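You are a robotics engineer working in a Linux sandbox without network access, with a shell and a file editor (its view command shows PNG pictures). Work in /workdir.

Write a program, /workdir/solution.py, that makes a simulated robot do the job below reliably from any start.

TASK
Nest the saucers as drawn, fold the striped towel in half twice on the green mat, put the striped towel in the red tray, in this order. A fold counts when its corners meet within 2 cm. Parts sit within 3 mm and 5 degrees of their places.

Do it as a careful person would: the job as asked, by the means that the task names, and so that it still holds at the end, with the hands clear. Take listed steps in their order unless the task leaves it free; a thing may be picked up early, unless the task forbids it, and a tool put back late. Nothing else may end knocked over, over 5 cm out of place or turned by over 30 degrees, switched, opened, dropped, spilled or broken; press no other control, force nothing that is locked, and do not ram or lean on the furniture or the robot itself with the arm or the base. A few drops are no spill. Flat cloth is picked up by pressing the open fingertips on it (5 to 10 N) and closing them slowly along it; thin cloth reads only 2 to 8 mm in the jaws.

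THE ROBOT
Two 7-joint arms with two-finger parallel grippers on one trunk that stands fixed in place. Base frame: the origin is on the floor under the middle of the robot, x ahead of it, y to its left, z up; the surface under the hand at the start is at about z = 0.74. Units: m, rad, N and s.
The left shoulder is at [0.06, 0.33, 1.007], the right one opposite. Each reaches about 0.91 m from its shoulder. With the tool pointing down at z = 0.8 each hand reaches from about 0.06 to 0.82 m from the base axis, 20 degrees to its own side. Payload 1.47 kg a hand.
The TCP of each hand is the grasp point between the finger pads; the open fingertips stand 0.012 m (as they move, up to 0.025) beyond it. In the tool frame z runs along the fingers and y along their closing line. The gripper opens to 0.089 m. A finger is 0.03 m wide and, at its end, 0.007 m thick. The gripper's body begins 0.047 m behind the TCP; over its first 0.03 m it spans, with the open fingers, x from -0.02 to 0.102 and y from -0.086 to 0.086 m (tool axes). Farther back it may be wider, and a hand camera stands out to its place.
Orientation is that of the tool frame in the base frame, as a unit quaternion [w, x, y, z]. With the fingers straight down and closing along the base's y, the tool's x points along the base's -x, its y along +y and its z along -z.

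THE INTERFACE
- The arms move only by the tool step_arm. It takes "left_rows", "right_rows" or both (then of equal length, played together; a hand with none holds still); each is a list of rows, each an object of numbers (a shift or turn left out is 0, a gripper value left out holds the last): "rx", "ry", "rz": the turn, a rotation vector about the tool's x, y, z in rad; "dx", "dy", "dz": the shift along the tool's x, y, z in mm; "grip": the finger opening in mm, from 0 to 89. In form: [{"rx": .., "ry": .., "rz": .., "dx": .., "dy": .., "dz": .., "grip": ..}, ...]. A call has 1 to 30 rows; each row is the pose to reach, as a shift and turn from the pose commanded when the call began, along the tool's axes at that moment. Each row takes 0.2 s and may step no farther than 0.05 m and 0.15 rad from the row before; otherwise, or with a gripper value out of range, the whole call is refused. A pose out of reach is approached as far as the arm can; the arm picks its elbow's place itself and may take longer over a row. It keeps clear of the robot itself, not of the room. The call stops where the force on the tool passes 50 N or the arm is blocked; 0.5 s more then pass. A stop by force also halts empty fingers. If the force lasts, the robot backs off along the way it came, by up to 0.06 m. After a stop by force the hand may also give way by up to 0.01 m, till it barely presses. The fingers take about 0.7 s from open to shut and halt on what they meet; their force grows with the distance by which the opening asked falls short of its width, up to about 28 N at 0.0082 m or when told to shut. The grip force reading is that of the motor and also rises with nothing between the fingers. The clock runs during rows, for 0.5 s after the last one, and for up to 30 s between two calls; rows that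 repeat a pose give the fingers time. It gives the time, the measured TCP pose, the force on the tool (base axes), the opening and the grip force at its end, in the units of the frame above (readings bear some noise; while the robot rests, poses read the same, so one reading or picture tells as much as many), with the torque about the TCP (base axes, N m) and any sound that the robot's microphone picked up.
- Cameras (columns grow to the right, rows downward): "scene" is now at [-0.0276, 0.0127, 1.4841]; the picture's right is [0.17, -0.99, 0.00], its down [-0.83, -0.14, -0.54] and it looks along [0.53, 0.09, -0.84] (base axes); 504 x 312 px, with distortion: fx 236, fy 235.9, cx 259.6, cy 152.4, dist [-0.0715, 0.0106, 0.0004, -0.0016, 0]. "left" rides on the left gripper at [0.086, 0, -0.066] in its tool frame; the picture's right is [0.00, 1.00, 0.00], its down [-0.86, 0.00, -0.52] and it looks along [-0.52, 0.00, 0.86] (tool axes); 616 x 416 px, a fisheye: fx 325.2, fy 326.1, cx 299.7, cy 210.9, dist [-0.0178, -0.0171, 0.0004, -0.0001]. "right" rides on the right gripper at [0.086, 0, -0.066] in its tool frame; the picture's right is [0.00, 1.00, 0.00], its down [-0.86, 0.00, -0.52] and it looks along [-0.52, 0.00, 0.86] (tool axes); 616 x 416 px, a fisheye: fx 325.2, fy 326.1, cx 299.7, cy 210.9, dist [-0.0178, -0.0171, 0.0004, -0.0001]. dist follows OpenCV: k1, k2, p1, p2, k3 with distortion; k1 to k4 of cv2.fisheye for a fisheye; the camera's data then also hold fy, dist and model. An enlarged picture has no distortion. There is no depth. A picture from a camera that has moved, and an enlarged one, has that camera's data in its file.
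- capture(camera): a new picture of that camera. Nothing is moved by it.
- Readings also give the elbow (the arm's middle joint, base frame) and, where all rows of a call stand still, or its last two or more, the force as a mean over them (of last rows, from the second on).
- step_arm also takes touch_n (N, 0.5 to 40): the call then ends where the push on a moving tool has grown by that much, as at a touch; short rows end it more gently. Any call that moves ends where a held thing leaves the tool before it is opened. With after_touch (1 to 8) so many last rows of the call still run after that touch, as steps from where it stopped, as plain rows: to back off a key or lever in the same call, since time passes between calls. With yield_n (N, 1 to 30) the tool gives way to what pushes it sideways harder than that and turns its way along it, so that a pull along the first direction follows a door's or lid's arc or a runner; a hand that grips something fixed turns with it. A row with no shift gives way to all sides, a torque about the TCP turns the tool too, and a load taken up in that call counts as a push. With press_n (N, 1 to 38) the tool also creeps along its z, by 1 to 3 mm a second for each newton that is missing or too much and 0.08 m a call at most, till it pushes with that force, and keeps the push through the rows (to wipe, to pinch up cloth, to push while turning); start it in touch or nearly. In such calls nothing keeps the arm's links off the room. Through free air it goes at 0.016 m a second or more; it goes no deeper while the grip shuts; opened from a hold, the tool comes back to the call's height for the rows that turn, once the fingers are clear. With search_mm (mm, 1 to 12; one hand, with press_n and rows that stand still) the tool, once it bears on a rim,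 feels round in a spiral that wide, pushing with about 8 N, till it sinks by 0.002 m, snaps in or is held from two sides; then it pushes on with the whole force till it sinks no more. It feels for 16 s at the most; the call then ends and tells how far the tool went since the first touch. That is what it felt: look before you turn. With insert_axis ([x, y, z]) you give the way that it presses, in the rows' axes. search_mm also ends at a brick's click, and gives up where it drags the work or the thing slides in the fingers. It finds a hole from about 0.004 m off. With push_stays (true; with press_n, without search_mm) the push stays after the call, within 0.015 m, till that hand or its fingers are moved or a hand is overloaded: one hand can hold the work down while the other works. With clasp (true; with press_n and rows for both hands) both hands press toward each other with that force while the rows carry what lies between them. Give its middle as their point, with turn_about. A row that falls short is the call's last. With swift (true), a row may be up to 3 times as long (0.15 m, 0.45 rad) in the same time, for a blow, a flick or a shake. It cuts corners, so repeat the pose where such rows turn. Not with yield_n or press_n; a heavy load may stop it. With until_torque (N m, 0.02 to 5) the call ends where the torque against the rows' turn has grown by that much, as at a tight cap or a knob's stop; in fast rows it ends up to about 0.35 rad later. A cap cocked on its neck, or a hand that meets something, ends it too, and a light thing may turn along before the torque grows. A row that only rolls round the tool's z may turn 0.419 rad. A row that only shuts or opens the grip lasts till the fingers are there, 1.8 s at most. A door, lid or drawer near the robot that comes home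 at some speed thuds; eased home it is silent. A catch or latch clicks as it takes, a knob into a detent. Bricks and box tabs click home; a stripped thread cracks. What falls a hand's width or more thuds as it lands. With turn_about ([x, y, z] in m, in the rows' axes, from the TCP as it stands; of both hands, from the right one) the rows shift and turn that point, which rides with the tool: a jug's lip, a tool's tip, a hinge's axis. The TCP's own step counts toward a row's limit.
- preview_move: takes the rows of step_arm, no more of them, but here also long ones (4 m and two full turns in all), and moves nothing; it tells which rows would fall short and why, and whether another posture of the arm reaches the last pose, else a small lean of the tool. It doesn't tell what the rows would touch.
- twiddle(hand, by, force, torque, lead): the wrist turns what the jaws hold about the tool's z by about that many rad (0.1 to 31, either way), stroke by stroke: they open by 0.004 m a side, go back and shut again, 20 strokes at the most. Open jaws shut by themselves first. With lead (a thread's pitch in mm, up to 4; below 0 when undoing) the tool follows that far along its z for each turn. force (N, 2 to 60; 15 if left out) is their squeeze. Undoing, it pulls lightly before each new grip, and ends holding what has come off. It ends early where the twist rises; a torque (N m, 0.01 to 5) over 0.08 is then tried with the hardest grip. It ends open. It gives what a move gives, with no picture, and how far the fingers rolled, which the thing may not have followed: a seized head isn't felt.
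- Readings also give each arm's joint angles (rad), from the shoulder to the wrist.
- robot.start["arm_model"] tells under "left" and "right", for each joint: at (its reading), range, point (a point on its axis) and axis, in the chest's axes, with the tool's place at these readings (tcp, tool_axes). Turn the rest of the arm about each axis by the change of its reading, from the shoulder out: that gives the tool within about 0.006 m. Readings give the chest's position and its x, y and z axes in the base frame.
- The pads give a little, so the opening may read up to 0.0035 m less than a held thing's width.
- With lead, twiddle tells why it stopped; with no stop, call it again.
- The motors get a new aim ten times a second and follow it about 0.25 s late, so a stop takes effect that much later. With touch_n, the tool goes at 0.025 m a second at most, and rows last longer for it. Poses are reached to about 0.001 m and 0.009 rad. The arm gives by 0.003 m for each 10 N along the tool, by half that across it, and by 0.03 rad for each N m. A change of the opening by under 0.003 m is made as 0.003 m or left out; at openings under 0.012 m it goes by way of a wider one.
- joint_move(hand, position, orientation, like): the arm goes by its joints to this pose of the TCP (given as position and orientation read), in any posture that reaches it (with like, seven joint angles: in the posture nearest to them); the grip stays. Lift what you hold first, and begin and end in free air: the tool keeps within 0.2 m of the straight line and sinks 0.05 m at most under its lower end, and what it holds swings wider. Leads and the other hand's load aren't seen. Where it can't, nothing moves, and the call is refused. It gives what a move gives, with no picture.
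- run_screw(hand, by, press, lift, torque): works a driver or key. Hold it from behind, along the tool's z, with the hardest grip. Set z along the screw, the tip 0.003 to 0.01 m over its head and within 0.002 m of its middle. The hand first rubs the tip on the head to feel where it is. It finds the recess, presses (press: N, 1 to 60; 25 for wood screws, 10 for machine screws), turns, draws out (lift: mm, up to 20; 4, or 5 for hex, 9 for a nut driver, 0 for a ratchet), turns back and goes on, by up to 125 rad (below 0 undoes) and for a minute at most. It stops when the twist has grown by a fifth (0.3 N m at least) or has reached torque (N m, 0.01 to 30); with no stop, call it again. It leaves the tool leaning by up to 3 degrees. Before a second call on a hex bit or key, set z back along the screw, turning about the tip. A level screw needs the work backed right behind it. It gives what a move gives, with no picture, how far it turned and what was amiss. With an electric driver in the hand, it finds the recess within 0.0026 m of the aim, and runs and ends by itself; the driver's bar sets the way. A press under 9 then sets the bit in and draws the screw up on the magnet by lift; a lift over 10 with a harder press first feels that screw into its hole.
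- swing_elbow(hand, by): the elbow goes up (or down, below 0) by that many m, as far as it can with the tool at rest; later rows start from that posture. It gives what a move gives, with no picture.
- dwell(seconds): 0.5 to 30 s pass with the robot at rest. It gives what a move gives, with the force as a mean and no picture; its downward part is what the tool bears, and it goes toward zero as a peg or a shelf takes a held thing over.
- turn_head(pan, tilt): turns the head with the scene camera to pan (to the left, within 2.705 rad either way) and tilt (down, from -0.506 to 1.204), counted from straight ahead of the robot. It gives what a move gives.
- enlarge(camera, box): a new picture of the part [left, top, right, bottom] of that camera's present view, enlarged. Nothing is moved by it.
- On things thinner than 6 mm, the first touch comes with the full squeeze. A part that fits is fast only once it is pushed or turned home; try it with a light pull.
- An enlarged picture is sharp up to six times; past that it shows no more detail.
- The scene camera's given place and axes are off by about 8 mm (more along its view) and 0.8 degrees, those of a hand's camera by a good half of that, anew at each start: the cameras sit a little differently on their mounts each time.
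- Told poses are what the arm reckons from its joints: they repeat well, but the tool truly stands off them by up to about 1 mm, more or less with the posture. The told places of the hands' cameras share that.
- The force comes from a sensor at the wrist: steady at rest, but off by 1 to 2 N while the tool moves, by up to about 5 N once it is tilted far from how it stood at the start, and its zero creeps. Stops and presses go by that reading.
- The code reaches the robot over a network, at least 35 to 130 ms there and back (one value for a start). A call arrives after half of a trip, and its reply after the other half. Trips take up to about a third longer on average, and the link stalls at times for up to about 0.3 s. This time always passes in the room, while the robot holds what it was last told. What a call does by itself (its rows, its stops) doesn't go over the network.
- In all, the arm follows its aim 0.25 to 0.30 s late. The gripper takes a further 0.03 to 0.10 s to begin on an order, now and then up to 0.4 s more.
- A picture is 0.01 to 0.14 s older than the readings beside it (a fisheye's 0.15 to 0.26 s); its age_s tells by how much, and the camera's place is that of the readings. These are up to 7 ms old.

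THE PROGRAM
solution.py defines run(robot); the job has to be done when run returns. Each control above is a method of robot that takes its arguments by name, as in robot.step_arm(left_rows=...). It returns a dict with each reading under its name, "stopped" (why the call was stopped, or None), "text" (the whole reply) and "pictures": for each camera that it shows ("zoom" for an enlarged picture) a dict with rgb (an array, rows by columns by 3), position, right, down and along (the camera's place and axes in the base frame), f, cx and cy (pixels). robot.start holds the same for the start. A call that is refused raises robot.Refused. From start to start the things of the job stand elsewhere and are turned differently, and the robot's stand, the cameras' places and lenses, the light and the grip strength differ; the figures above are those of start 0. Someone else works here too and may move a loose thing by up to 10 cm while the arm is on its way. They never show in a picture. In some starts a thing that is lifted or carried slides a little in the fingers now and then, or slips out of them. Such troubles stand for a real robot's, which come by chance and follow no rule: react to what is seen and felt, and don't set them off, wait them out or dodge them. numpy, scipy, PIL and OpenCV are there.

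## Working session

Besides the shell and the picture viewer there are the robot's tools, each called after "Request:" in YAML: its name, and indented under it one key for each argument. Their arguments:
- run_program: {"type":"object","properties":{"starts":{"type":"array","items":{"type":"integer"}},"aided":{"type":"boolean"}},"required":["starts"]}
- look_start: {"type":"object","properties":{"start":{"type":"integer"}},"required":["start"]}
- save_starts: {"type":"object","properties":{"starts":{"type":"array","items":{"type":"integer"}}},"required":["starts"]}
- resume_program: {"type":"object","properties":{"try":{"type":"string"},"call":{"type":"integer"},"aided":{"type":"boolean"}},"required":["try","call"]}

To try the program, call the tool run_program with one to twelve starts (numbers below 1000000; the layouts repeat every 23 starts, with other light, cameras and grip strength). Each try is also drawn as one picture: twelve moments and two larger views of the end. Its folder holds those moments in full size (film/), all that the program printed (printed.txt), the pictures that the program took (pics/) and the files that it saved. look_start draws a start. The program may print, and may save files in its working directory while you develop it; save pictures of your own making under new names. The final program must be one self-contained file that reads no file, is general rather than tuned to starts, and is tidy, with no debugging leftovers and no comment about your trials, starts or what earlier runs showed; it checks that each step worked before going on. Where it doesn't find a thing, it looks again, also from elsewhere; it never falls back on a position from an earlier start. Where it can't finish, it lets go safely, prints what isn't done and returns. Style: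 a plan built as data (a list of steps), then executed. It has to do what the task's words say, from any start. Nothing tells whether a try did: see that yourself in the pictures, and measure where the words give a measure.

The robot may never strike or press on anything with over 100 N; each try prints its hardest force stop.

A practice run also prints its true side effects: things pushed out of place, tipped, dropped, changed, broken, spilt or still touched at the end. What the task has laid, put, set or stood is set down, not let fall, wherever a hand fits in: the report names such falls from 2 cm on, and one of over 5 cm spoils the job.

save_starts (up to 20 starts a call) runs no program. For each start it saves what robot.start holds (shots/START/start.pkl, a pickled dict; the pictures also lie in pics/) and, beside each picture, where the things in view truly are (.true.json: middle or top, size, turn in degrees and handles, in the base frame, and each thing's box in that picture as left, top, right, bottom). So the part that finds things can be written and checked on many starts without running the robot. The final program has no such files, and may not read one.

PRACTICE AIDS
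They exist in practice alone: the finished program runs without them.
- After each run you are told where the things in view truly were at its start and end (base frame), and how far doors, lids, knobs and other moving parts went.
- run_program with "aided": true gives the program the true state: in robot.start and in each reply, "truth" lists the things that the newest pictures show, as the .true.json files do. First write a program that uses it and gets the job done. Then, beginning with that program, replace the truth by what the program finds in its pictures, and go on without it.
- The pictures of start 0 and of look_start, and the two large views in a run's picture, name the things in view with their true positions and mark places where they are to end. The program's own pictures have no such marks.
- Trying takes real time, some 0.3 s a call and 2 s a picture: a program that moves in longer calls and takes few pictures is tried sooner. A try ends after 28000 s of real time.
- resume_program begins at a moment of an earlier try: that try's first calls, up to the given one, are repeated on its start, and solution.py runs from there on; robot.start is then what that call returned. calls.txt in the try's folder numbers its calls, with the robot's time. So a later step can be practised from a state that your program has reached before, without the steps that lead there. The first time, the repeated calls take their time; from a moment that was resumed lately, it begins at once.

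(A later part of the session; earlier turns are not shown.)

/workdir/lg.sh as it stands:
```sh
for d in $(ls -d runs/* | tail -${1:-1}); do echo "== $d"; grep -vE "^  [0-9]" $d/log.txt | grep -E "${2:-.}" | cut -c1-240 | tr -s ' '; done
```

Request:
run_program:
  starts: [24,14]
  aided: true

```text
start 24: the program ran to its end; ended at 137 s after 98 calls; force stops 0; side effects: none; picture: runs/091_start24/film.png
truly, at the start (base frame, m): blue mixing saucer middle [0.231, -0.316, 0.753], turned -13.0 degrees; green mixing saucer middle [0.455, -0.285, 0.755], turned 105.0 degrees; yellow mixing saucer middle [0.34, -0.238, 0.755], turned 95.0 degrees; orange mixing saucer middle [0.46, -0.416, 0.753], turned -90.0 degrees; red mixing saucer middle [0.369, -0.353, 0.755], turned -90.0 degrees; saucer lid middle [0.236, -0.207, 0.76], turned 65.0 degrees; striped towel middle [0.358, 0.366, 0.742], its own corners [[0.52, 0.555, 0.735], [0.222, 0.567, 0.712], [0.204, 0.164, 0.742], [0.504, 0.158, 0.744]], 98% lying open; green mat top [0.425, 0.05, 0.74], turned -90.0 degrees; linen tray top [0.625, 0.425, 0.744], turned -90.0 degrees; saucer stand middle [0.555, -0.257, 0.753], turned -90.0 degrees; saucer board middle [0.425, -0.305, 0.743], turned -90.0 degrees; red tray middle [0.625, 0.425, 0.752], turned -90.0 degrees
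truly, at the end (base frame, m): blue mixing saucer middle [0.214, -0.291, 0.75], turned -10.0 degrees; green mixing saucer middle [0.455, -0.285, 0.755], turned 105.0 degrees; yellow mixing saucer middle [0.34, -0.238, 0.755], turned 95.0 degrees; orange mixing saucer middle [0.46, -0.416, 0.753], turned -90.0 degrees; red mixing saucer middle [0.369, -0.353, 0.755], turned -90.0 degrees; saucer lid middle [0.236, -0.207, 0.76], turned 65.0 degrees; striped towel middle [0.358, 0.366, 0.742], its own corners [[0.52, 0.555, 0.735], [0.222, 0.567, 0.712], [0.204, 0.164, 0.742], [0.504, 0.158, 0.744]], 98% lying open; green mat top [0.425, 0.05, 0.74], turned -90.0 degrees; linen tray top [0.625, 0.425, 0.744], turned -90.0 degrees; saucer board middle [0.425, -0.305, 0.743], turned -90.0 degrees; red tray middle [0.625, 0.425, 0.752], turned -90.0 degrees; saucer stand middle [0.555, -0.257, 0.753], turned -90.0 degrees

start 14: the program ran to its end; ended at 263 s after 217 calls; force stops 0; side effects: none; picture: runs/091_start14/film.png
truly, at the start (base frame, m): blue mixing saucer middle [0.241, -0.507, 0.755], turned -20.0 degrees; green mixing saucer middle [0.466, -0.334, 0.755], turned 5.0 degrees; yellow mixing saucer middle [0.369, -0.357, 0.755], turned -90.0 degrees; orange mixing saucer middle [0.516, -0.468, 0.755], turned -22.0 degrees; red mixing saucer middle [0.371, -0.465, 0.755], turned 71.0 degrees; saucer lid middle [0.236, -0.345, 0.76], turned -1.0 degrees; striped towel middle [0.332, 0.264, 0.74], its own corners [[0.491, 0.447, 0.783], [0.232, 0.467, 0.694], [0.171, 0.091, 0.7], [0.439, 0.033, 0.744]], 96% lying open; green mat top [0.425, -0.05, 0.74], turned -90.0 degrees; linen tray top [0.625, 0.325, 0.744], turned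 -90.0 degrees; saucer stand middle [0.555, -0.357, 0.753], turned -90.0 degrees; saucer board middle [0.425, -0.405, 0.743], turned -90.0 degrees; red tray middle [0.625, 0.325, 0.752], turned -90.0 degrees
truly, at the end (base frame, m): blue mixing saucer middle [0.559, -0.357, 0.764], turned 65.0 degrees; green mixing saucer middle [0.56, -0.357, 0.778], turned -37.0 degrees; yellow mixing saucer middle [0.561, -0.357, 0.791], turned -89.0 degrees; orange mixing saucer middle [0.561, -0.357, 0.805], turned 133.0 degrees; red mixing saucer middle [0.56, -0.358, 0.818], turned 72.0 degrees; saucer lid middle [0.228, -0.345, 0.758], turned -16.0 degrees; striped towel middle [0.332, 0.264, 0.74], its own corners [[0.491, 0.447, 0.783], [0.232, 0.467, 0.694], [0.171, 0.091, 0.7], [0.439, 0.033, 0.744]], 96% lying open; green mat top [0.425, -0.05, 0.74], turned -90.0 degrees; linen tray top [0.625, 0.325, 0.744], turned -90.0 degrees; saucer board middle [0.425, -0.405, 0.743], turned -90.0 degrees; saucer stand middle [0.558, -0.357, 0.753], turned -90.0 degrees; red tray middle [0.625, 0.325, 0.752], turned -90.0 degrees
```

```bash
cd /workdir; sh lg.sh 2 "^(R (pressed|touch|.*NONE)|STACK|CRASH|Done|Not|[a-z]|  *#)" | cut -c1-200
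```

```text
== runs/091_start14
R touch True [-0.1 -0.2 1. ]
R pressed [ 0.3 -0.3 0.8]
R touch True [ 0.5 -0.3 1.4]
R pressed [ 0.8 -0.4 1.2]
nest the yellow part: the yellow part has left the fingers
R touch True [ 0.3 -0.2 -0.4]
R touch True [ 0.4 -0.2 1.4]
R pressed [ 0.9 -0.1 1.2]
R touch True [ 0.5 -0.1 1.1]
R pressed [ 0.7 -0.1 0.9]
nest the lid part: the lid part has left the fingers
nest the lid part: the lid part has left the fingers
nest the lid part: the lid part has left the fingers
nest the lid part: the lid part has left the fingers
nest the lid part: the fingers did not close on the lid part
Not done: nest the lid part
STACK [2,0] ['[1,0,11]0', '[2,0,25]0', '[3,0,38]0', '[3,0,52]0', '[2,-1,65]0', '[-330,12,5]11']
== runs/091_start24
nest the blue part: the fingers did not close on the blue part
nest the blue part: the fingers did not close on the blue part
nest the blue part: the fingers did not close on the blue part
nest the blue part: the fingers did not close on the blue part
nest the blue part: the blue part is not between the fingers
Not done: nest the blue part; nest the green part; nest the yellow part; nest the orange part; nest the red part; nest the lid part
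STACK [0,1] ['[-341,-34,-3]2', '[-100,-28,2]0', '[-215,19,2]0', '[-95,-159,0]11', '[-186,-96,2]0', '[-319,50,7]15']
```

```bash
cd /workdir; ls; wc -l src/*; cat b.sh lg.sh; cat src/a_head.py src/b_arms.py
```

```text
__pycache__
b.sh
dev
ed.py
hz.py
hz2.py
last.sh
lg.sh
mont.py
pics
runs
sheet.py
shots
show.sh
sl.sh
solution.py
src
st.py
start0
v.sh
v_a.png
v_b.png
   58 src/a_head.py
  180 src/b_arms.py
   72 src/c_view.py
  144 src/d_mat.py
  137 src/e_round.py
   91 src/f_towel.py
   40 src/g_job.py
  226 src/h_nest.py
  195 src/i_fold.py
   42 src/j_plan.py
 1185 total
cd /workdir; (cat src/*.py dev/z_log.py; for f in $2; do cat dev/$f.py; done; echo "DEV=dict($1)") > solution.py; python3 -m py_compile solution.py && python3 -m pyflakes solution.py 2>/dev/null | head
for d in $(ls -d runs/* | tail -${1:-1}); do echo "== $d"; grep -vE "^  [0-9]" $d/log.txt | grep -E "${2:-.}" | cut -c1-240 | tr -s ' '; done
"""Nest the saucers, fold the striped towel twice on the green mat, and put it in the red tray.

Lengths are in metres and angles in radians; finger gaps are in millimetres, as the robot takes them.
"""
from collections import namedtuple

import cv2
import numpy as np
from scipy.optimize import least_squares
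from scipy.spatial.transform import Rotation

PI = np.pi
X, Y, Z = np.eye(3)
HANDS = ("left", "right")

TABLE = 0.740
BOARD = TABLE + 0.006
MAT_SIZE = np.array([0.40, 0.48])
TRAY_SIZE = np.array([0.21, 0.27])
TRAY_RIM = TABLE + 0.025
TOWEL_DEPTH, TOWEL_WIDTH = 0.30, 0.42


class Trouble(Exception):
    """A step did not go as it should."""


def level(vector):
    """The horizontal unit vector along a vector."""
    flat = np.array([vector[0], vector[1], 0.0])
    return flat / np.linalg.norm(flat)


def leftward(vector):
    return np.cross(Z, vector)


def heading(vector):
    return np.arctan2(vector[1], vector[0])


def along(angle):
    return np.array([np.cos(angle), np.sin(angle), 0.0])


def at(point, height):
    return np.array([point[0], point[1], height])


def apart(a, b):
    """The horizontal distance between two points."""
    return float(np.hypot(a[0] - b[0], a[1] - b[1]))


def unit(vectors):
    return vectors / np.linalg.norm(vectors, axis=-1, keepdims=True)


# ---------------------------------------------------------------------------------------------- arms

FINGER = 0.024
WRIST_TO_TIPS = 0.271
COMFORTABLE_REACH = 0.695
SHORTEST_REACH = 0.225
SHOULDERS = {"left": np.array([0.06, 0.33, 1.007]), "right": np.array([0.06, -0.33, 1.007])}
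SIDE = {"left": 1, "right": -1}
PARKED_JOINTS = [-0.46, -0.3, 0.0, 2.2, 0.0, 1.2, -0.46]


def finger_length(gap):
    """How far the fingertips stand beyond the TCP at this gap."""
    return float(np.interp(gap, [0, 6, 15, 30, 45, 60, 75, 89],
                           [0.0242, 0.0249, 0.0253, 0.0249, 0.0235, 0.0211, 0.0172, 0.0122]))


def tool_axes(yaw, lean):
    """The axes of a tool that points down, is turned by yaw, and whose fingers lean along the vector lean."""
    tilt = Rotation.from_rotvec([lean[1], -lean[0], 0.0])
    return (tilt * Rotation.from_euler("z", yaw)).as_matrix() @ np.diag([-1.0, 1.0, -1.0])


def lean_of(direction):
    """The lean that points the fingers along this direction."""
    sideways = np.hypot(direction[0], direction[1])
    return direction[:2] / max(sideways, 1e-9) * np.arctan2(sideways, -direction[2])


def facing(hand, camera_side):
    """The yaw, within the wrist's range, that puts the hand's camera on this side of the fingers."""
    yaw = heading(camera_side) - PI
    return yaw + 2 * PI * np.round((2.6 * SIDE[hand] - yaw) / (2 * PI))


def pose(point, yaw, lean=(0.0, 0.0), gap=None):
    """A hand's pose: the point between its fingertips, its yaw and its lean. Wide jaws are shorter: give their gap."""
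    shortfall = 0.0 if gap is None else FINGER - finger_length(gap)
    return np.r_[point + tool_axes(yaw, lean)[:, 2] * shortfall, yaw, lean[0], lean[1]]


def shifted(hand_pose, shift):
    return np.r_[hand_pose[:3] + shift, hand_pose[3:]]


def within_reach(hand, hand_pose):
    """The pose, with the fingers leaning outward or inward as much as the arm needs to get there."""
    lean = hand_pose[4:].copy()
    for _ in range(80):
        wrist = hand_pose[:3] - tool_axes(hand_pose[3], lean)[:, 2] * WRIST_TO_TIPS - SHOULDERS[hand]
        if np.linalg.norm(wrist) > COMFORTABLE_REACH:
            lean += 0.01 * X[:2]
        elif np.hypot(wrist[0], wrist[1]) < SHORTEST_REACH:
            lean -= 0.01 * level(hand_pose[:3] - SHOULDERS[hand])[:2]
        else:
            break
    return np.r_[hand_pose[:4], lean]


def row(start, goal):
    """The row of step_arm that leads from one pose to another."""
    first, last = tool_axes(start[3], start[4:]), tool_axes(goal[3], goal[4:])
    shift = first.T @ (goal[:3] - last[:, 2] * FINGER - start[:3] + first[:, 2] * FINGER)
    turn = Rotation.from_matrix(first.T @ last).as_rotvec()
    return dict(zip(("dx", "dy", "dz", "rx", "ry", "rz"), map(float, np.r_[shift * 1000, turn])))


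class Arms:
    """Both arms, moved by poses in the base frame."""

    def __init__(self, robot):
        self.robot = robot
        self.readings = robot.start

    def pose(self, hand):
        w, x, y, z = self.readings[hand + "_orientation"]
        axes = Rotation.from_quat([x, y, z, w]).as_matrix()
        lean = lean_of(axes[:, 2])
        upright = np.diag([-1.0, 1.0, -1.0]) @ tool_axes(0.0, lean).T @ axes
        point = np.array(self.readings[hand + "_position"]) + axes[:, 2] * FINGER
        return np.r_[point, facing(hand, upright[:, 0]), lean]

    def axes(self, hand):
        now = self.pose(hand)
        return tool_axes(now[3], now[4:])

    def gap(self, hand):
        return self.readings[hand + "_opening"] * 1000

    def holds(self, hand):
        return self.gap(hand) > 0.8 and self.readings[hand + "_finger_force"] > 3

    def step(self, rows, **options):
        """One call of step_arm. Returns why it stopped early, or None."""
        self.readings = self.robot.step_arm(**{hand + "_rows": rows[hand] for hand in rows}, **options)
        return self.readings["stopped"]

    def follow(self, paths, stride=0.04, grip=None, **options):
        """Lead the hands together through lists of poses, a stride a row. Returns why they stopped early, or None."""
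        hands = list(paths)
        keys = np.array([[self.pose(hand)] + list(paths[hand]) for hand in hands]).swapaxes(0, 1)
        track = []
        for a, b in zip(keys[:-1], keys[1:]):
            change = np.array([within_reach(hand, b[i]) - within_reach(hand, a[i])
                               for i, hand in enumerate(hands)])
            turn = np.abs(change[:, 3]) + 2 * np.linalg.norm(change[:, 4:], axis=1)
            count = int(max(np.linalg.norm(change[:, :3], axis=1).max() / stride, turn.max() / 0.13)) + 1
            track += list(np.linspace(a, b, count + 1)[1:])
        while track:
            count = min(len(track), 30)
            while np.abs(track[count - 1][:, 3] - track[0][:, 3]).max() > 2.6:
                count -= 1
            part, track = track[:count], track[count:]
            rows = {hand: [row(self.pose(hand), within_reach(hand, goal[i])) for goal in part]
                    for i, hand in enumerate(hands)}
            if grip is not None:
                rows = {hand: [dict(entry, grip=float(grip)) for entry in rows[hand]] for hand in hands}
            stopped = self.step(rows, **options)
            if stopped:
                return stopped
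            for i, hand in enumerate(hands):
                if np.linalg.norm(self.pose(hand)[:3] - part[-1][i, :3]) > 0.012 and "press_n" not in options:
                    raise Trouble(f"the {hand} hand does not get to {np.round(part[-1][i, :3], 2)}")
        return None

    def move(self, goals, stride=0.04, **options):
        return self.follow({hand: [goal] for hand, goal in goals.items()}, stride, **options)

    def grip(self, hands, gap):
        self.step({hand: [{"grip": float(gap)}] * 2 for hand in hands})

    def settle(self):
        self.readings = self.robot.dwell(seconds=0.5)

    def press(self, hands, force):
        self.step({hand: [{}] * 5 for hand in hands}, press_n=force)

    def rise(self, hands, height, stride=0.025):
        """Go straight up to a height, whatever drops from the fingers on the way."""
        for _ in range(3):
            low = [hand for hand in hands if self.pose(hand)[2] < height - 0.005]
            if not low or not self.move({hand: np.r_[at(self.pose(hand), height), self.pose(hand)[3:]]
                                         for hand in low}, stride):
                return

    def draw_back(self, hands, distance):
        """Draw the fingers back along their own length."""
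        self.move({hand: shifted(self.pose(hand), -self.axes(hand)[:, 2] * distance) for hand in hands}, 0.02)

    def parked(self, hand, camera_side=X):
        yaw = np.clip(facing(hand, camera_side) * SIDE[hand], 1.2, 5.0) * SIDE[hand]
        return pose(np.array([0.40, 0.50 * SIDE[hand], 0.98]), yaw)

    def park(self, **camera_sides):
        """Take the hands out of the scene camera's view, and turn those named toward facing as asked."""
        self.rise(HANDS, TABLE + 0.13)
        goals = {hand: self.parked(hand, camera_sides.get(hand, -along(self.pose(hand)[3]))) for hand in HANDS}
        clear = {hand: shifted(self.pose(hand), Y * SIDE[hand] * 0.14 + Z * 0.04) for hand in HANDS
                 if self.pose(hand)[1] * SIDE[hand] < 0.25}
        if len(clear) == 2:
            self.move(clear)
        goals = {hand: goal for hand, goal in goals.items() if np.abs(goal - self.pose(hand)).max() > 0.02}
        if goals:
            self.move(goals)
        for hand in HANDS:
            if abs(self.readings[hand + "_joint angles"][2]) > 0.3:
                self.take_posture(hand, self.pose(hand))

    def take_posture(self, hand, goal):
        """Go to a parked pose by the joints, with the elbow up and the wrist not wound round."""
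        x, y, z, w = Rotation.from_matrix(tool_axes(goal[3], goal[4:])).as_quat()
        like = PARKED_JOINTS[:6] + [PARKED_JOINTS[6] + abs(goal[3]) - PI]
        self.readings = self.robot.joint_move(hand=hand, position=list(goal[:3] + Z * FINGER),
                                              orientation=[w, x, y, z], like=like)

    def unwind(self):
        for hand in HANDS:
            self.take_posture(hand, self.parked(hand))
```

```bash
cd /workdir; cat src/g_job.py src/h_nest.py
```

```text
# ---------------------------------------------------------------------------------------------- the job's state

class Job:
    """The robot, and what is known about the table."""

    def __init__(self, robot):
        self.arms, self.eyes = Arms(robot), Eyes(robot)
        self.mat = None
        self.stack = None
        self.nested = []
        self.handled = set()
        self.towel_view = None

    def hand_view(self):
        self.arms.settle()
        return self.eyes.look("right")

    def table_view(self):
        return self.eyes.enlarge(self.mat.point(0.0, 0.04), 0.25, 0.30)


def survey(job):
    """Find the mat, and learn from its edges how the cameras sit on their mounts."""
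    arms, eyes = job.arms, job.eyes
    arms.unwind()
    for aim in ((0.5, 0.0), (0.5, -0.3), (0.5, 0.3), (0.8, 0.0)):
        mat = rough_mat(eyes.aim_head(aim))
        if mat is not None:
            break
    else:
        raise Trouble("the green mat is not in sight")
    eyes.aim_head(mat.centre)
    views = [eyes.enlarge(mat.point(0.0, 0.04), 0.25, 0.30)]
    for yaw, ahead, height in ((-1.5 * PI, 0.0, 0.96), (-PI, -0.02, 0.96), (-0.3, 0.03, 0.90), (-PI / 2, 0.0, 0.96)):
        arms.move({"right": pose(at(mat.point(ahead, -0.14), height), yaw)}, grip=89)
        views.append(job.hand_view())
    job.mat, mounts = calibrate(views, mat)
    eyes.mounts.update(mounts)


# ---------------------------------------------------------------------------------------------- nesting

NESTING_ORDER = ("blue", "green", "yellow", "orange", "red", "lid")
LOOKING_HEIGHT = 0.06

# How a thing is held: the gap to come with, to squeeze with and that it then reads; the fingertips' height over its
# rim; and how much nearer to the hand's camera the rim looks, since its near side shows from a slant.
Hold = namedtuple("Hold", "wide tight width tips slant")
BY_THE_WALL = Hold(76, 45, 58, -0.0115, 0.0005)
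BY_THE_KNOB = Hold(40, 0, 13, 0.007, 0.0025)


def hold_of(name):
    return BY_THE_KNOB if name == "lid" else BY_THE_WALL


def upright(sighting):
    """The sighting, with a tilt that is too small to be told from none left out."""
    return sighting._replace(axis=Z) if sighting.axis[2] > np.cos(0.045) else sighting


def loose_things(job):
    """Where the scene camera shows the stand, if it is still bare, and the things that are not yet nested."""
    job.arms.park()
    centre = at(job.mat.point(-0.02, -0.30), BOARD + SAUCER.rim)
    view = job.eyes.enlarge(centre, 0.28, 0.30)
    places = {}
    for name in ("stand",) * (not job.nested) + NESTING_ORDER[len(job.nested):]:
        found = candidates(view, name, at(centre, BOARD + shape_of(name).rim), 0.32)
        places[name] = [place for place in found
                        if job.mat.local(place)[0] > -0.24 and not hidden_by_stack(job, view, place)]
    return places


def hidden_by_stack(job, view, place):
    if not job.nested:
        return False
    ray = (view.position - place) / (view.position - place)[2]
    return min(apart(place + ray * (height - place[2]), job.stack.centre)
               for height in np.linspace(BOARD + 0.02, job.stack.centre[2], 5)) < 0.03


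def free_yaw(place, hold, neighbours, stack):
    """The yaw at which the fingers keep clear of the neighbours, and the gripper's body of the stack."""
    def room(point, yaw, low, high):
        local = (point - place) @ tool_axes(yaw, (0.0, 0.0))[:, :2]
        local[1] = abs(local[1])
        return np.linalg.norm(local - np.clip(local, low, high))

    def merit(yaw):
        gaps = [room(point, yaw, (-0.015, 0.0), (0.015, hold.wide / 2000 + 0.012)) - 0.03 for point in neighbours]
        if stack is not None:
            gaps.append(0.5 * (room(stack, yaw, (-0.02, 0.0), (0.102, 0.086)) - 0.025))
        return min(gaps + [0.015]) - 0.002 * abs(yaw + PI / 2)

    outward = heading(place - SHOULDERS["right"])
    if apart(place, SHOULDERS["right"]) < SHORTEST_REACH + 0.04:
        return max(outward - PI + np.arange(-0.7, 0.71, 0.1), key=merit)
    return max(np.arange(-5.0, outward - 0.6, 0.1), key=merit)


def travel(job, goal, **options):
    """Take the right hand to a pose by a way that passes over the stack."""
    arms = job.arms
    now, height = arms.pose("right"), job.stack.centre[2] + 0.035 if job.stack else 0.0
    height = max(height, TABLE + 0.055)
    way = [np.r_[at(point, max(point[2], height)), point[3:]] for point in (now, goal)]
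    return arms.follow({"right": way + [goal]}, 0.035, **options)


def look_for(job, name, guesses, choose_yaw, **spreads):
    """Find a thing with the hand's camera, and end looking at it from straight over it."""
    for guess in guesses:
        for _ in range(4):
            travel(job, pose(guess + Z * LOOKING_HEIGHT, choose_yaw(guess)), grip=hold_of(name).wide)
            seen = find_round(job.hand_view(), name, guess, 0.15, **spreads)
            if seen is None:
                break
            if apart(seen.centre, guess) < 0.012:
                return upright(seen)
            guess = seen.centre
    raise Trouble(f"the {name} part is not in sight")


def square_grasp(job, name, seen):
    """The pose that grips a thing along its own axis."""
    hold = hold_of(name)
    return pose(seen.centre + seen.axis * hold.tips, job.arms.pose("right")[3], lean_of(-seen.axis), hold.width)


def pick_up(job, name, seen):
    """Grip a thing as squarely as the arm can, and lift it. Returns its rim and axis in the tool's axes."""
    arms, hold = job.arms, hold_of(name)
    grasp = within_reach("right", square_grasp(job, name, seen))
    grasp = shifted(grasp, seen.axis * 0.013 * np.linalg.norm(grasp[4:] - lean_of(-seen.axis)))
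    arms.move({"right": shifted(grasp, seen.axis * 0.03)}, 0.02)
    blocked = arms.move({"right": grasp}, 0.01, touch_n=5)
    again = fit_round(job.hand_view(), shape_of(name), seen.centre, seen.axis)
    if blocked or again.support < 0.35 or apart(again.centre, seen.centre) > 0.005:
        raise Trouble(f"the {name} part is not between the fingers")
    arms.grip(["right"], hold.tight)
    if abs(arms.gap("right") - hold.width) > 5:
        raise Trouble(f"the fingers did not close on the {name} part")
    held = (seen.centre - arms.pose("right")[:3]) @ arms.axes("right"), seen.axis @ arms.axes("right")
    arms.move({"right": shifted(arms.pose("right"), Z * 0.035)}, 0.015)
    check_held(job, name)
    return held


def bring_out(job, name, seen, neighbours):
    """Move a thing that is too near the shoulder for a square grip to a free spot on the mat."""
    arms = job.arms
    spots = [job.mat.point(ahead, left) for ahead in (-0.14, -0.07, 0.0) for left in (-0.19, -0.12)]
    spot = max(spots, key=lambda point: min([apart(point, other) for other in neighbours] + [0.09])
               + min(apart(point, SHOULDERS["right"]), 0.3) - 0.01 * apart(point, seen.centre))
    spot = at(spot, TABLE + shape_of(name).rim)
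    down = holding(spot, Z, arms.pose("right")[3], pick_up(job, name, seen))
    arms.follow({"right": [shifted(down, Z * 0.045), shifted(down, Z * 0.015)]}, 0.025)
    arms.move({"right": shifted(down, -Z * 0.008)}, 0.004, touch_n=3)
    arms.grip(["right"], hold_of(name).wide)
    return spot


def check_held(job, name):
    if abs(job.arms.gap("right") - hold_of(name).width) > 6:
        raise Trouble(f"the {name} part has left the fingers")


def see_held(job, name, view):
    """The held thing's rim and axis, in the tool's axes and from the fingertips."""
    check_held(job, name)
    hold, axes, tips = hold_of(name), job.arms.axes("right"), job.arms.pose("right")[:3]
    centre = tips + axes[:, 2] * (hold.tips + finger_length(hold.width) - FINGER)
    seen = max((fit_round(view, shape_of(name), centre + axes[:, 0] * shift, -axes[:, 2])
                for shift in (0.0, -0.006, 0.006)), key=lambda sighting: round(sighting.support, 1))
    if seen.support < 0.4:
        raise Trouble(f"the {name} part does not show in the fingers")
    return (seen.centre - tips) @ axes - X * hold.slant, upright(seen).axis @ axes


def see_stack(job, view, half):
    """Find the top of the stack again; it may have been moved."""
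    name = job.nested[-1] if job.nested else "stand"
    seen = find_round(view, name, job.stack.centre, half, axis=job.stack.axis, height_spread=0.002, tilt_spread=0.03)
    return seen and upright(seen)


def holding(centre, axis, yaw, held):
    """The hand's pose that brings a held thing's rim to this centre and axis."""
    lean = np.zeros(2)
    for _ in range(4):
        lean += (tool_axes(yaw, lean) @ held[1] - axis)[:2]
    return pose(centre - tool_axes(yaw, lean) @ held[0], yaw, lean)


def home_of(job, name):
    """Where the rim of a thing is when it sits on top of the stack."""
    below = shape_of(job.nested[-1] if job.nested else "stand")
    rise = below.seat - below.rim + shape_of(name).rim - (0.0015 if name == "lid" else 0.0)
    return job.stack.centre + job.stack.axis * rise


def sits_home(job, name, seen):
    offset = seen.centre - home_of(job, name)
    return np.hypot(*offset[:2]) < 0.005 and abs(offset[2]) < 0.003 and seen.axis @ job.stack.axis > np.cos(0.065)


def seat(job, name, neighbours):
    """Lower the held thing's foot into the hollow on top of the stack."""
    arms = job.arms
    for _ in range(5):
        yaw = free_yaw(job.stack.centre, hold_of(name), neighbours, None)
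        travel(job, pose(job.stack.centre + along(yaw) * 0.055 + Z * (0.05 + hold_of(name).tips), yaw))
        view = job.hand_view()
        held, stack = see_held(job, name, view), see_stack(job, view, 0.15)
        if stack is None:
            raise Trouble("the stack is not in sight")
        moved = apart(stack.centre, job.stack.centre)
        if moved > 0.003 or not job.nested:
            job.stack = stack
        if moved > 0.012:
            continue
        askew = stack.centre - job.stack.centre
        plumbing = np.clip(askew, -0.0006, 0.0006) * [1, 1, 0]
        home = holding(home_of(job, name) + askew - plumbing, job.stack.axis, yaw, held)
        arms.follow({"right": [shifted(home, Z * 0.025), shifted(home, Z * 0.012)]}, 0.015)
        arms.move({"right": shifted(home, Z * 0.009)})
        check_held(job, name)
        touched = arms.move({"right": shifted(home, -Z * 0.005)}, 0.002, touch_n=3)
        if touched and arms.pose("right")[2] - home[2] > 0.001:
            arms.press(["right"], 4)
        if touched and arms.pose("right")[2] - home[2] < 0.002:
            return
        arms.rise(["right"], home[2] + 0.025, 0.01)
    raise Trouble(f"the {name} part does not go into its place")


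def nest(job, name):
    """Put one saucer, or the lid, on the stack."""
    arms, hold = job.arms, hold_of(name)
    places = loose_things(job)
    neighbours = [found[0] for other, found in places.items() if found and other not in (name, "stand")]
    if not job.nested and name not in job.handled:
        job.stack = look_for(job, "stand", places["stand"], lambda place: -PI / 2, tilt_spread=0.03)

    def choose_yaw(place):
        return free_yaw(place, hold, neighbours, job.stack.centre if apart(place, job.stack.centre) > 0.03 else None)

    guesses = [home_of(job, name)] * (name in job.handled) + places[name]
    seen = look_for(job, name, guesses, choose_yaw, height_spread=0.006)
    if not sits_home(job, name, seen):
        grasp = square_grasp(job, name, seen)
        if np.linalg.norm(within_reach("right", grasp) - grasp) > 0.04:
            seen = look_for(job, name, [bring_out(job, name, seen, neighbours)], choose_yaw)
        pick_up(job, name, seen)
        job.handled.add(name)
        seat(job, name, neighbours)
        arms.grip(["right"], hold.wide)
        arms.rise(["right"], home_of(job, name)[2] + LOOKING_HEIGHT, 0.02)
        seen = find_round(job.hand_view(), name, home_of(job, name), 0.05, axis=job.stack.axis)
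        if seen is None or not sits_home(job, name, seen):
            raise Trouble(f"the {name} part does not sit in its place")
    job.stack = job.stack._replace(centre=home_of(job, name))
    job.nested.append(name)
```

```bash
cd /workdir; cat src/i_fold.py src/j_plan.py dev/z_log.py
```

```text
# ---------------------------------------------------------------------------------------------- handling cloth

def see_towel(job, **camera_sides):
    """Park the hands, facing as asked, and find the towel."""
    job.arms.park(**camera_sides)
    job.towel_view = job.table_view()
    towel = find_towel(job.towel_view, job.mat)
    if towel is None:
        raise Trouble("the towel is not in sight")
    return towel


def press_on_towel(job, poses, gap, force):
    """Set the open fingertips down at these poses and press, unless the towel has been moved meanwhile."""
    arms = job.arms
    low = {}
    for hand, goal in poses.items():
        lean = within_reach(hand, goal)[4:]
        low[hand] = pose(goal[:3] + Z * (0.003 + 0.015 * np.linalg.norm(lean)), goal[3], lean, gap)
    arms.move({hand: shifted(goal, Z * 0.057) for hand, goal in low.items()}, grip=gap)
    arms.move({hand: shifted(goal, Z * 0.027) for hand, goal in low.items()}, 0.02)
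    if stripes_have_moved(job.towel_view, job.table_view(), job.mat):
        raise Trouble("the towel has been moved")
    arms.move(low, 0.02)
    arms.press(poses, force)


def closing_gaps(gap):
    return [float(narrower) for narrower in np.arange(gap - 3.1, 11, -3.1)] + [0.0, 0.0]


def check_cloth_held(arms, hands):
    if min(arms.gap(hand) for hand in hands) < 0.8:
        raise Trouble("the towel is not in the fingers")


def pinch(job, poses, gap=44, force=6):
    """Gather a pleat of flat cloth between the fingers."""
    press_on_towel(job, poses, gap, force)
    job.arms.step({hand: [{"grip": narrower} for narrower in closing_gaps(gap)] for hand in poses}, press_n=force)


def bite(job, holds, inward, gap, force, cant, most_lean):
    """Take an edge: one finger holds the cloth down while the other, lower by cant, ploughs in under it.

    holds gives for each hand the place of the inner finger and the yaw."""
    def jaws(place, yaw, opening):
        lean = inward[:2] * min(most_lean, cant * 1000 / (max(opening, 8) + 7))
        across = tool_axes(yaw, lean)[:, 1]
        return pose(place - across * np.sign(across @ inward) * max(opening, 6) / 2000, yaw, lean)

    first = {hand: jaws(place, yaw, gap) for hand, (place, yaw) in holds.items()}
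    press_on_towel(job, {hand: np.r_[at(start, TABLE), start[3:]] for hand, start in first.items()}, gap, force)
    job.arms.step({hand: [dict(row(first[hand], jaws(place, yaw, narrower)), grip=narrower)
                          for narrower in closing_gaps(gap)] for hand, (place, yaw) in holds.items()}, press_n=force)


def lift_cloth(arms, hands):
    arms.move({hand: np.r_[at(arms.pose(hand), TABLE + 0.046), arms.pose(hand)[3:]] for hand in hands}, 0.01, grip=0)
    check_cloth_held(arms, hands)


def carry_cloth(arms, paths, stride):
    stopped = arms.follow(paths, stride)
    if stopped:
        raise Trouble(f"carrying the towel was stopped: {stopped}")
    check_cloth_held(arms, paths)


# ---------------------------------------------------------------------------------------------- folding

def folding_place(mat):
    """Where the open towel lies wholly on the mat and best within reach of both hands."""
    return np.array([min(max(mat.centre[0] - 0.045, 0.45), mat.centre[0] + 0.04),
                     np.clip(0.0, mat.centre[1] - 0.025, mat.centre[1] + 0.025), TABLE])


def spread(job):
    """Drag the towel onto the mat by the middle of its right edge."""
    arms = job.arms
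    towel = see_towel(job, right=Y)
    ahead = level(towel.far_right - towel.near_right)
    start = towel.far_right - ahead * TOWEL_DEPTH / 2 + leftward(ahead) * 0.03
    end = folding_place(job.mat) - Y * (TOWEL_WIDTH / 2 - 0.03)
    press_on_towel(job, {"right": pose(start + Z * 0.002, facing("right", leftward(ahead)))}, 89, 6)
    height = arms.pose("right")[2]
    for point in (start + (end - start) * [1, 0.55, 0], end):
        arms.move({"right": pose(at(point, height), facing("right", Y))}, 0.02, press_n=6)
    towel = see_towel(job, left=Y, right=X)
    if towel.misfit(TOWEL_DEPTH, TOWEL_WIDTH) > 0.03 or apart(towel.centre, folding_place(job.mat)) > 0.05:
        raise Trouble("the towel does not lie open on the mat")


def crease(job):
    """Raise the near left corner a little, so that the second fold's fingers get under both layers."""
    towel = see_towel(job, left=Y, right=X)
    ahead = level(towel.far_left - towel.near_left)
    place = towel.near_left - leftward(ahead) * 0.022 + ahead * 0.042
    bite(job, {"left": (place, facing("left", leftward(ahead)))}, ahead, 52, 7, 0.0014, 0.09)
    job.arms.grip(["left"], 40)


def fold_across(job):
    """Lift the towel by its middle line till the halves hang together, and lay it down with the spine to the left."""
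    arms = job.arms
    towel = see_towel(job, left=-X, right=X)
    ahead, left = -leftward(towel.left), towel.left
    far = (towel.far_left + towel.far_right) / 2 - ahead * 0.025 - left * 0.0015
    near = (towel.near_left + towel.near_right) / 2 + ahead * 0.020 - left * 0.004
    pinch(job, {"right": pose(far + Z * 0.002, facing("right", ahead)),
                "left": pose(near + Z * 0.002, facing("left", -ahead))})
    lift_cloth(arms, HANDS)

    def line(x, y, height, lean):
        return {hand: pose(np.array([x + sign * 0.1275, y, TABLE + height]), facing(hand, X * sign), (0.0, -lean))
                for hand, sign in (("right", 1), ("left", -1))}

    x = folding_place(job.mat)[0] - 0.0025
    touchdown = max(min(-0.09, job.mat.centre[1] - 0.025), job.stack.centre[1] + 0.13)
    raised = {hand: np.r_[at(arms.pose(hand), TABLE + 0.15), arms.pose(hand)[3], 0.0, 0.0] for hand in HANDS}
    hanging = [raised, line(x, (towel.centre[1] + touchdown) / 2, 0.222, 0.0), line(x, touchdown, 0.222, 0.0)]
    laying = [line(x, touchdown + 0.01, 0.205, 0.0), line(x, touchdown + 0.21, 0.008, 0.3)]
    for stages, stride in ((hanging, 0.015), (laying, 0.012)):
        carry_cloth(arms, {hand: [stage[hand] for stage in stages] for hand in HANDS}, stride)
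    arms.grip(HANDS, 25)
    arms.draw_back(HANDS, 0.07)
    if see_towel(job, left=Y, right=-Y).misfit(TOWEL_DEPTH, TOWEL_WIDTH / 2) > 0.03:
        raise Trouble("the first fold does not lie right")


def fold_ahead(job):
    """Take the near edge with both hands and turn it over onto the far edge."""
    arms = job.arms
    towel = see_towel(job, left=Y, right=-Y)
    ahead = level(towel.far_right - towel.near_right)
    left = leftward(ahead)
    yaws = {"left": facing("left", left), "right": facing("right", -left)}
    bite(job, {"left": (towel.near_right + ahead * 0.027 + left * 0.170, yaws["left"]),
               "right": (towel.near_right + ahead * 0.022 + left * 0.022, yaws["right"])}, ahead, 45, 7, 0.0025, 0.15)
    lift_cloth(arms, HANDS)
    dev_lifted(job)
    starts = {hand: at(arms.pose(hand), TABLE) for hand in HANDS}
    spans = {hand: (towel.far_right - starts[hand]) @ ahead - short
             for hand, short in (("left", 0.022), ("right", 0.018))}

    def arc(stages):
        return {hand: [pose(starts[hand] + ahead * (share * spans[hand] + more) + Z * height, yaws[hand], ahead * lean)
                       for share, more, height, lean in stages] for hand in HANDS}

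    carry_cloth(arms, arc([(0, 0.04, 0.085, 0.0), (0.5, 0.0, 0.10, -0.1), (1, -0.05, 0.075, -0.28),
                           (1, -0.01, 0.032, -0.4), (1, 0.0, 0.014, -0.4)]), 0.012)
    arms.grip(HANDS, 30)
    arms.follow(arc([(1, 0.005, 0.014, 0.0), (1, 0.055, 0.014, 0.1)]), 0.008)
    if see_towel(job, left=X).misfit(TOWEL_DEPTH / 2, TOWEL_WIDTH / 2) > 0.035:
        raise Trouble("the second fold does not lie right")


def see_tray(job):
    tray = find_tray(job.eyes.enlarge(at(job.mat.point(0.2, 0.375), TRAY_RIM), 0.27, 0.25))
    if tray is None:
        raise Trouble("the red tray is not in sight")
    return tray


def towing_path(head, tail, way):
    """Points and headings of a thing that is drawn by its head along a way."""
    length, steps = apart(head, tail), []
    for goal in way:
        for head in np.linspace(head, goal, int(apart(head, goal) / 0.015) + 2)[1:]:
            steps.append((head, level(head - tail)))
            tail = head - steps[-1][1] * length
    return steps


def stow(job):
    """Draw the folded towel by its spine, like a sled, over the tray's near wall and lengthwise into the tray."""
    arms = job.arms
    towel = see_towel(job, left=X)
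    tray = see_tray(job)
    side = level(towel.far_left - towel.near_left)
    forward = leftward(side)
    spine = (towel.far_left + towel.near_left) / 2
    bite(job, {"left": (spine - forward * 0.024, facing("left", side))}, -forward, 40, 9, 0.005, 0.18)
    lift_cloth(arms, ["left"])
    head = at(arms.pose("left"), TABLE)
    way = [tray.point(-0.29, -0.05), tray.point(-0.22, 0.04), tray.point(-0.1, 0.03), tray.point(0.07, 0.0)]
    path = [pose(at(point, TABLE + 0.07), facing("left", -leftward(forward)), -forward * 0.2)
            for point, forward in towing_path(head, head - forward * 0.14, way)]
    last = pose(at(tray.point(0.10, 0.0), TABLE + 0.025), path[-1][3], path[-1][4:] * 2)
    carry_cloth(arms, {"left": path + [last]}, 0.02)
    arms.grip(["left"], 22)
    arms.draw_back(["left"], 0.08)
    arms.park()


# ---------------------------------------------------------------------------------------------- the plan

Step = namedtuple("Step", "title action arguments tries")

PLAN = [
    Step("survey the table", survey, (), 3),
    *[Step(f"nest the {name} part", nest, (name,), 5) for name in NESTING_ORDER],
    Step("spread the towel on the mat", spread, (), 3),
    Step("crease the towel's corner", crease, (), 3),
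    Step("fold the towel once", fold_across, (), 1),
    Step("fold the towel again", fold_ahead, (), 1),
    Step("put the towel in the tray", stow, (), 1),
]


def let_go(job):
    """Set down whatever is held, open the hands and take them clear."""
    arms = job.arms
    try:
        for hand in HANDS:
            if arms.holds(hand):
                arms.move({hand: np.r_[at(arms.pose(hand), TABLE), arms.pose(hand)[3:]]}, 0.01, touch_n=4)
                arms.grip([hand], min(arms.gap(hand) + 20, 89))
        arms.park()
    except (Trouble, arms.robot.Refused):
        arms.unwind()


def run(robot):
    job = Job(robot)
    for number, step in enumerate(PLAN):
        for _ in range(step.tries):
            try:
                step.action(job, *step.arguments)
                break
            except (Trouble, robot.Refused) as trouble:
                print(f"{step.title}: {trouble}")
                let_go(job)
        else:
            print("Not done:", "; ".join(later.title for later in PLAN[number:]))
            return
    print("Done.")

# ======== development only
import builtins, json, traceback, time as _time
np.set_printoptions(precision=1,suppress=True,linewidth=220)
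_LOG=open('log.txt','w'); _TR=open('truth.jsonl','w')
def print(*a): builtins.print(*a,file=_LOG,flush=True)
T={}; LAST={}; STRIP=[]
class Spy:
    def __init__(s,r):
        s.r=r; s.start=r.start; s.Refused=r.Refused; s.n=0; s.see(r.start)
    def see(s,r):
        for t in r.get('truth',[]): T[t['name']]=t
        if 'time' in r: LAST['time']=r['time']
    def __getattr__(s,name):
        f=getattr(s.r,name)
        def g(**k):
            s.n+=1; r=f(**k); s.see(r); LAST['n']=s.n
            if r.get('truth') and name in('capture','enlarge'): builtins.print(json.dumps({'n':s.n,'truth':r['truth']}),file=_TR,flush=True)
            if name in('step_arm','joint_move'):
                std=('time','left_','right_','chest','head pan','left joints allow','right joints allow','stops so far','stopped in')
                for h in HANDS:
                    if h+'_rows' in k or k.get('hand')==h: print(f"  {s.n} t{r['time']:.1f}",h,r[h+'_position'],'F',r[h+'_ft_force'],'op',r[h+'_opening'],r[h+'_finger_force'],'j',[r[h+'_joint angles'][q] for q in (2,6)],(r['stopped'] or '')[:60])
                for l in r['text'].split('\n'):
                    if not l.startswith(std): print('    #',s.n,l[:200])
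            return r
        return g
def tname(n): return {'lid':'saucer lid','stand':'saucer stand'}.get(n,n+' mixing saucer')
def mm(v): return str(np.round(np.array(v)*1000).astype(int).tolist()).replace(' ','')
def wrap(name,after):
    f=globals()[name]
    def g(*a,**k):
        r=f(*a,**k)
        try: after(r,*a,**k)
        except Exception: print('logfail',traceback.format_exc())
        return r
    globals()[name]=g
def _fr(r,view,name,*a,**k):
    t=T.get(tname(name))
    if r is None: print('R',LAST['n'],name,'NONE'); return
    s=f"R {LAST['n']} {name} sup {r.support:.2f} tilt {np.degrees(np.arccos(r.axis[2])):.1f}"
    if t: s+=f"/{t['tilt']} err {(r.centre-r.axis*(shape_of(name).rim-t['size'][2]/2)-t['centre'])*1000}"
    print(s)
wrap('find_round',_fr)
_seat=seat
def seat(job,name,nb):
    a=job.arms; mv=a.move; pr=a.press; H=[]
    global holding; h0=holding
    def holding(*x): H.append(h0(*x)); return H[-1]
    def move(g,*x,**k):
        r=mv(g,*x,**k)
        if 'touch_n' in k: print('R touch',bool(r),(a.pose('right')-H[-1])[:3]*1000)
        return r
    def press(*x): pr(*x); print('R pressed',(a.pose('right')-H[-1])[:3]*1000)
    a.move=move; a.press=press
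    try: return _seat(job,name,nb)
    finally: a.move=mv; a.press=pr; holding=h0
def dev_released(job,name):
    s=fit_round(job.hand_view(),shape_of(name),home_of(job,name)); t=T.get(tname(name)); st=T.get('saucer stand')
    print('R released',name,'sup %.2f'%s.support,'A-home(tool)',(s.centre-home_of(job,name))@job.arms.axes('right')*1000,np.degrees(s.axis[:2]),mm(np.array(t['centre'])-st['centre']) if t else '',mm(st['centre'][:2]) if st else '')
def dev_lifted(job):
    a=job.arms; print('W lifted',[(round(a.gap(h),1),a.readings[h+'_finger_force']) for h in HANDS]); v=job.hand_view(); STRIP.append(v.rgb)
    t=T.get('striped towel')
    if t: print('W  up',''.join(mm(np.array(q)-a.pose('right')[:3]) for q in t['own_corners'][1:3]))
wrap('see_held',lambda r,job,name,v:print('R',LAST['n'],'held',r[0]*1000,np.degrees(r[1][:2])))
def _tw(r,job,**k):
    t=T.get('striped towel'); o=job.mat.centre; s=f"W {LAST['n']} seen "+''.join(mm((c-o)[:2]) for c in r[:4])
    if t:
        c=np.array(t['own_corners']); d=np.linalg.norm(c[:,None]-c[None],axis=2)*1000
        s+=' true '+''.join(mm(q-o) for q in c)+' F%.0f N%.0f max%.0f'%(d[0,3],d[1,2],d.max())
    print(s)
    if r.area<0.1 and LAST.get('area',1)-r.area>0.01: STRIP.append(job.towel_view.rgb)
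    LAST['area']=r.area
wrap('see_towel',_tw)
def _cal(r,views,mat):
    t=T.get('green mat'); print('C mat',mm(r[0].centre[:2]),(r[0].centre-t['top'])[:2]*1000 if t else '',{k:np.r_[v[:3]*1000,np.degrees(v[3:])] for k,v in r[1].items()})
wrap('calibrate',_cal)
def snap(job,centre=None,h=0.17):
    v=job.eyes.enlarge(job.mat.point(0,0) if centre is None else centre,h,h*1.25); STRIP.append(v.rgb)
_run=run
def _fake(job): job.stack=Sighting(at(job.mat.point(0.13,-0.307),0.834),Z,1)
def dev_plan():
    if DEV.get('only')=='towel': PLAN[1:7]=[Step('fake',_fake,(),1)]
    if DEV.get('only')=='nest': PLAN[7:]=[]
def run(robot):
    spy=Spy(robot)
    dev_plan()
    for i,st in enumerate(PLAN):
        def act(job,*a,_f=st.action,_t=st.title):
            LAST['job']=job; print('STEP',spy.n,_t,'t=%.0f'%LAST['time']); return _f(job,*a)
        PLAN[i]=st._replace(action=act)
    try: _run(spy)
    except Exception: print('CRASH',[l.strip() for l in traceback.format_exc().splitlines() if "solution.py" in l][-3:],traceback.format_exc().splitlines()[-1])
    job=LAST['job']
    try:
        if DEV.get('only')!='towel':
            snap(job,job.mat.point(0.1,-0.3)); st=T.get('saucer stand')
            if st: print('STACK',mm((np.array(st['centre'])-job.mat.point(0.13,-0.3075))[:2]),[mm(np.array(T[tname(n)]['centre'])-st['centre'])+str(T[tname(n)]['tilt']) for n in NESTING_ORDER])
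        snap(job,job.mat.point(0.2,0.375)); t=T.get('striped towel') if DEV.get('only')!='nest' else None
        if t:
            c=np.array(t['own_corners']); print('END max',round(1000*np.linalg.norm(c[:,None]-c[None],axis=2).max()),''.join(mm(q-c[0]) for q in c),'outline',''.join(mm(np.array(q)-job.mat.point(0.2,0.375)) for q in t['corners']))
        if DEV.get('leaflet'): job.eyes.aim_head(job.mat.point(0.45,0.2)); STRIP.append(job.eyes.enlarge(at(job.mat.point(0.42,0.14),0.87),0.14,0.22).rgb)
        ims=[cv2.resize((255*(i/255.)**0.7).astype(np.uint8),(200,150),interpolation=cv2.INTER_AREA) for i in STRIP]
        cv2.imwrite('strip.png',np.vstack(ims)[...,::-1])
    except Exception: print('endfail',traceback.format_exc())
```

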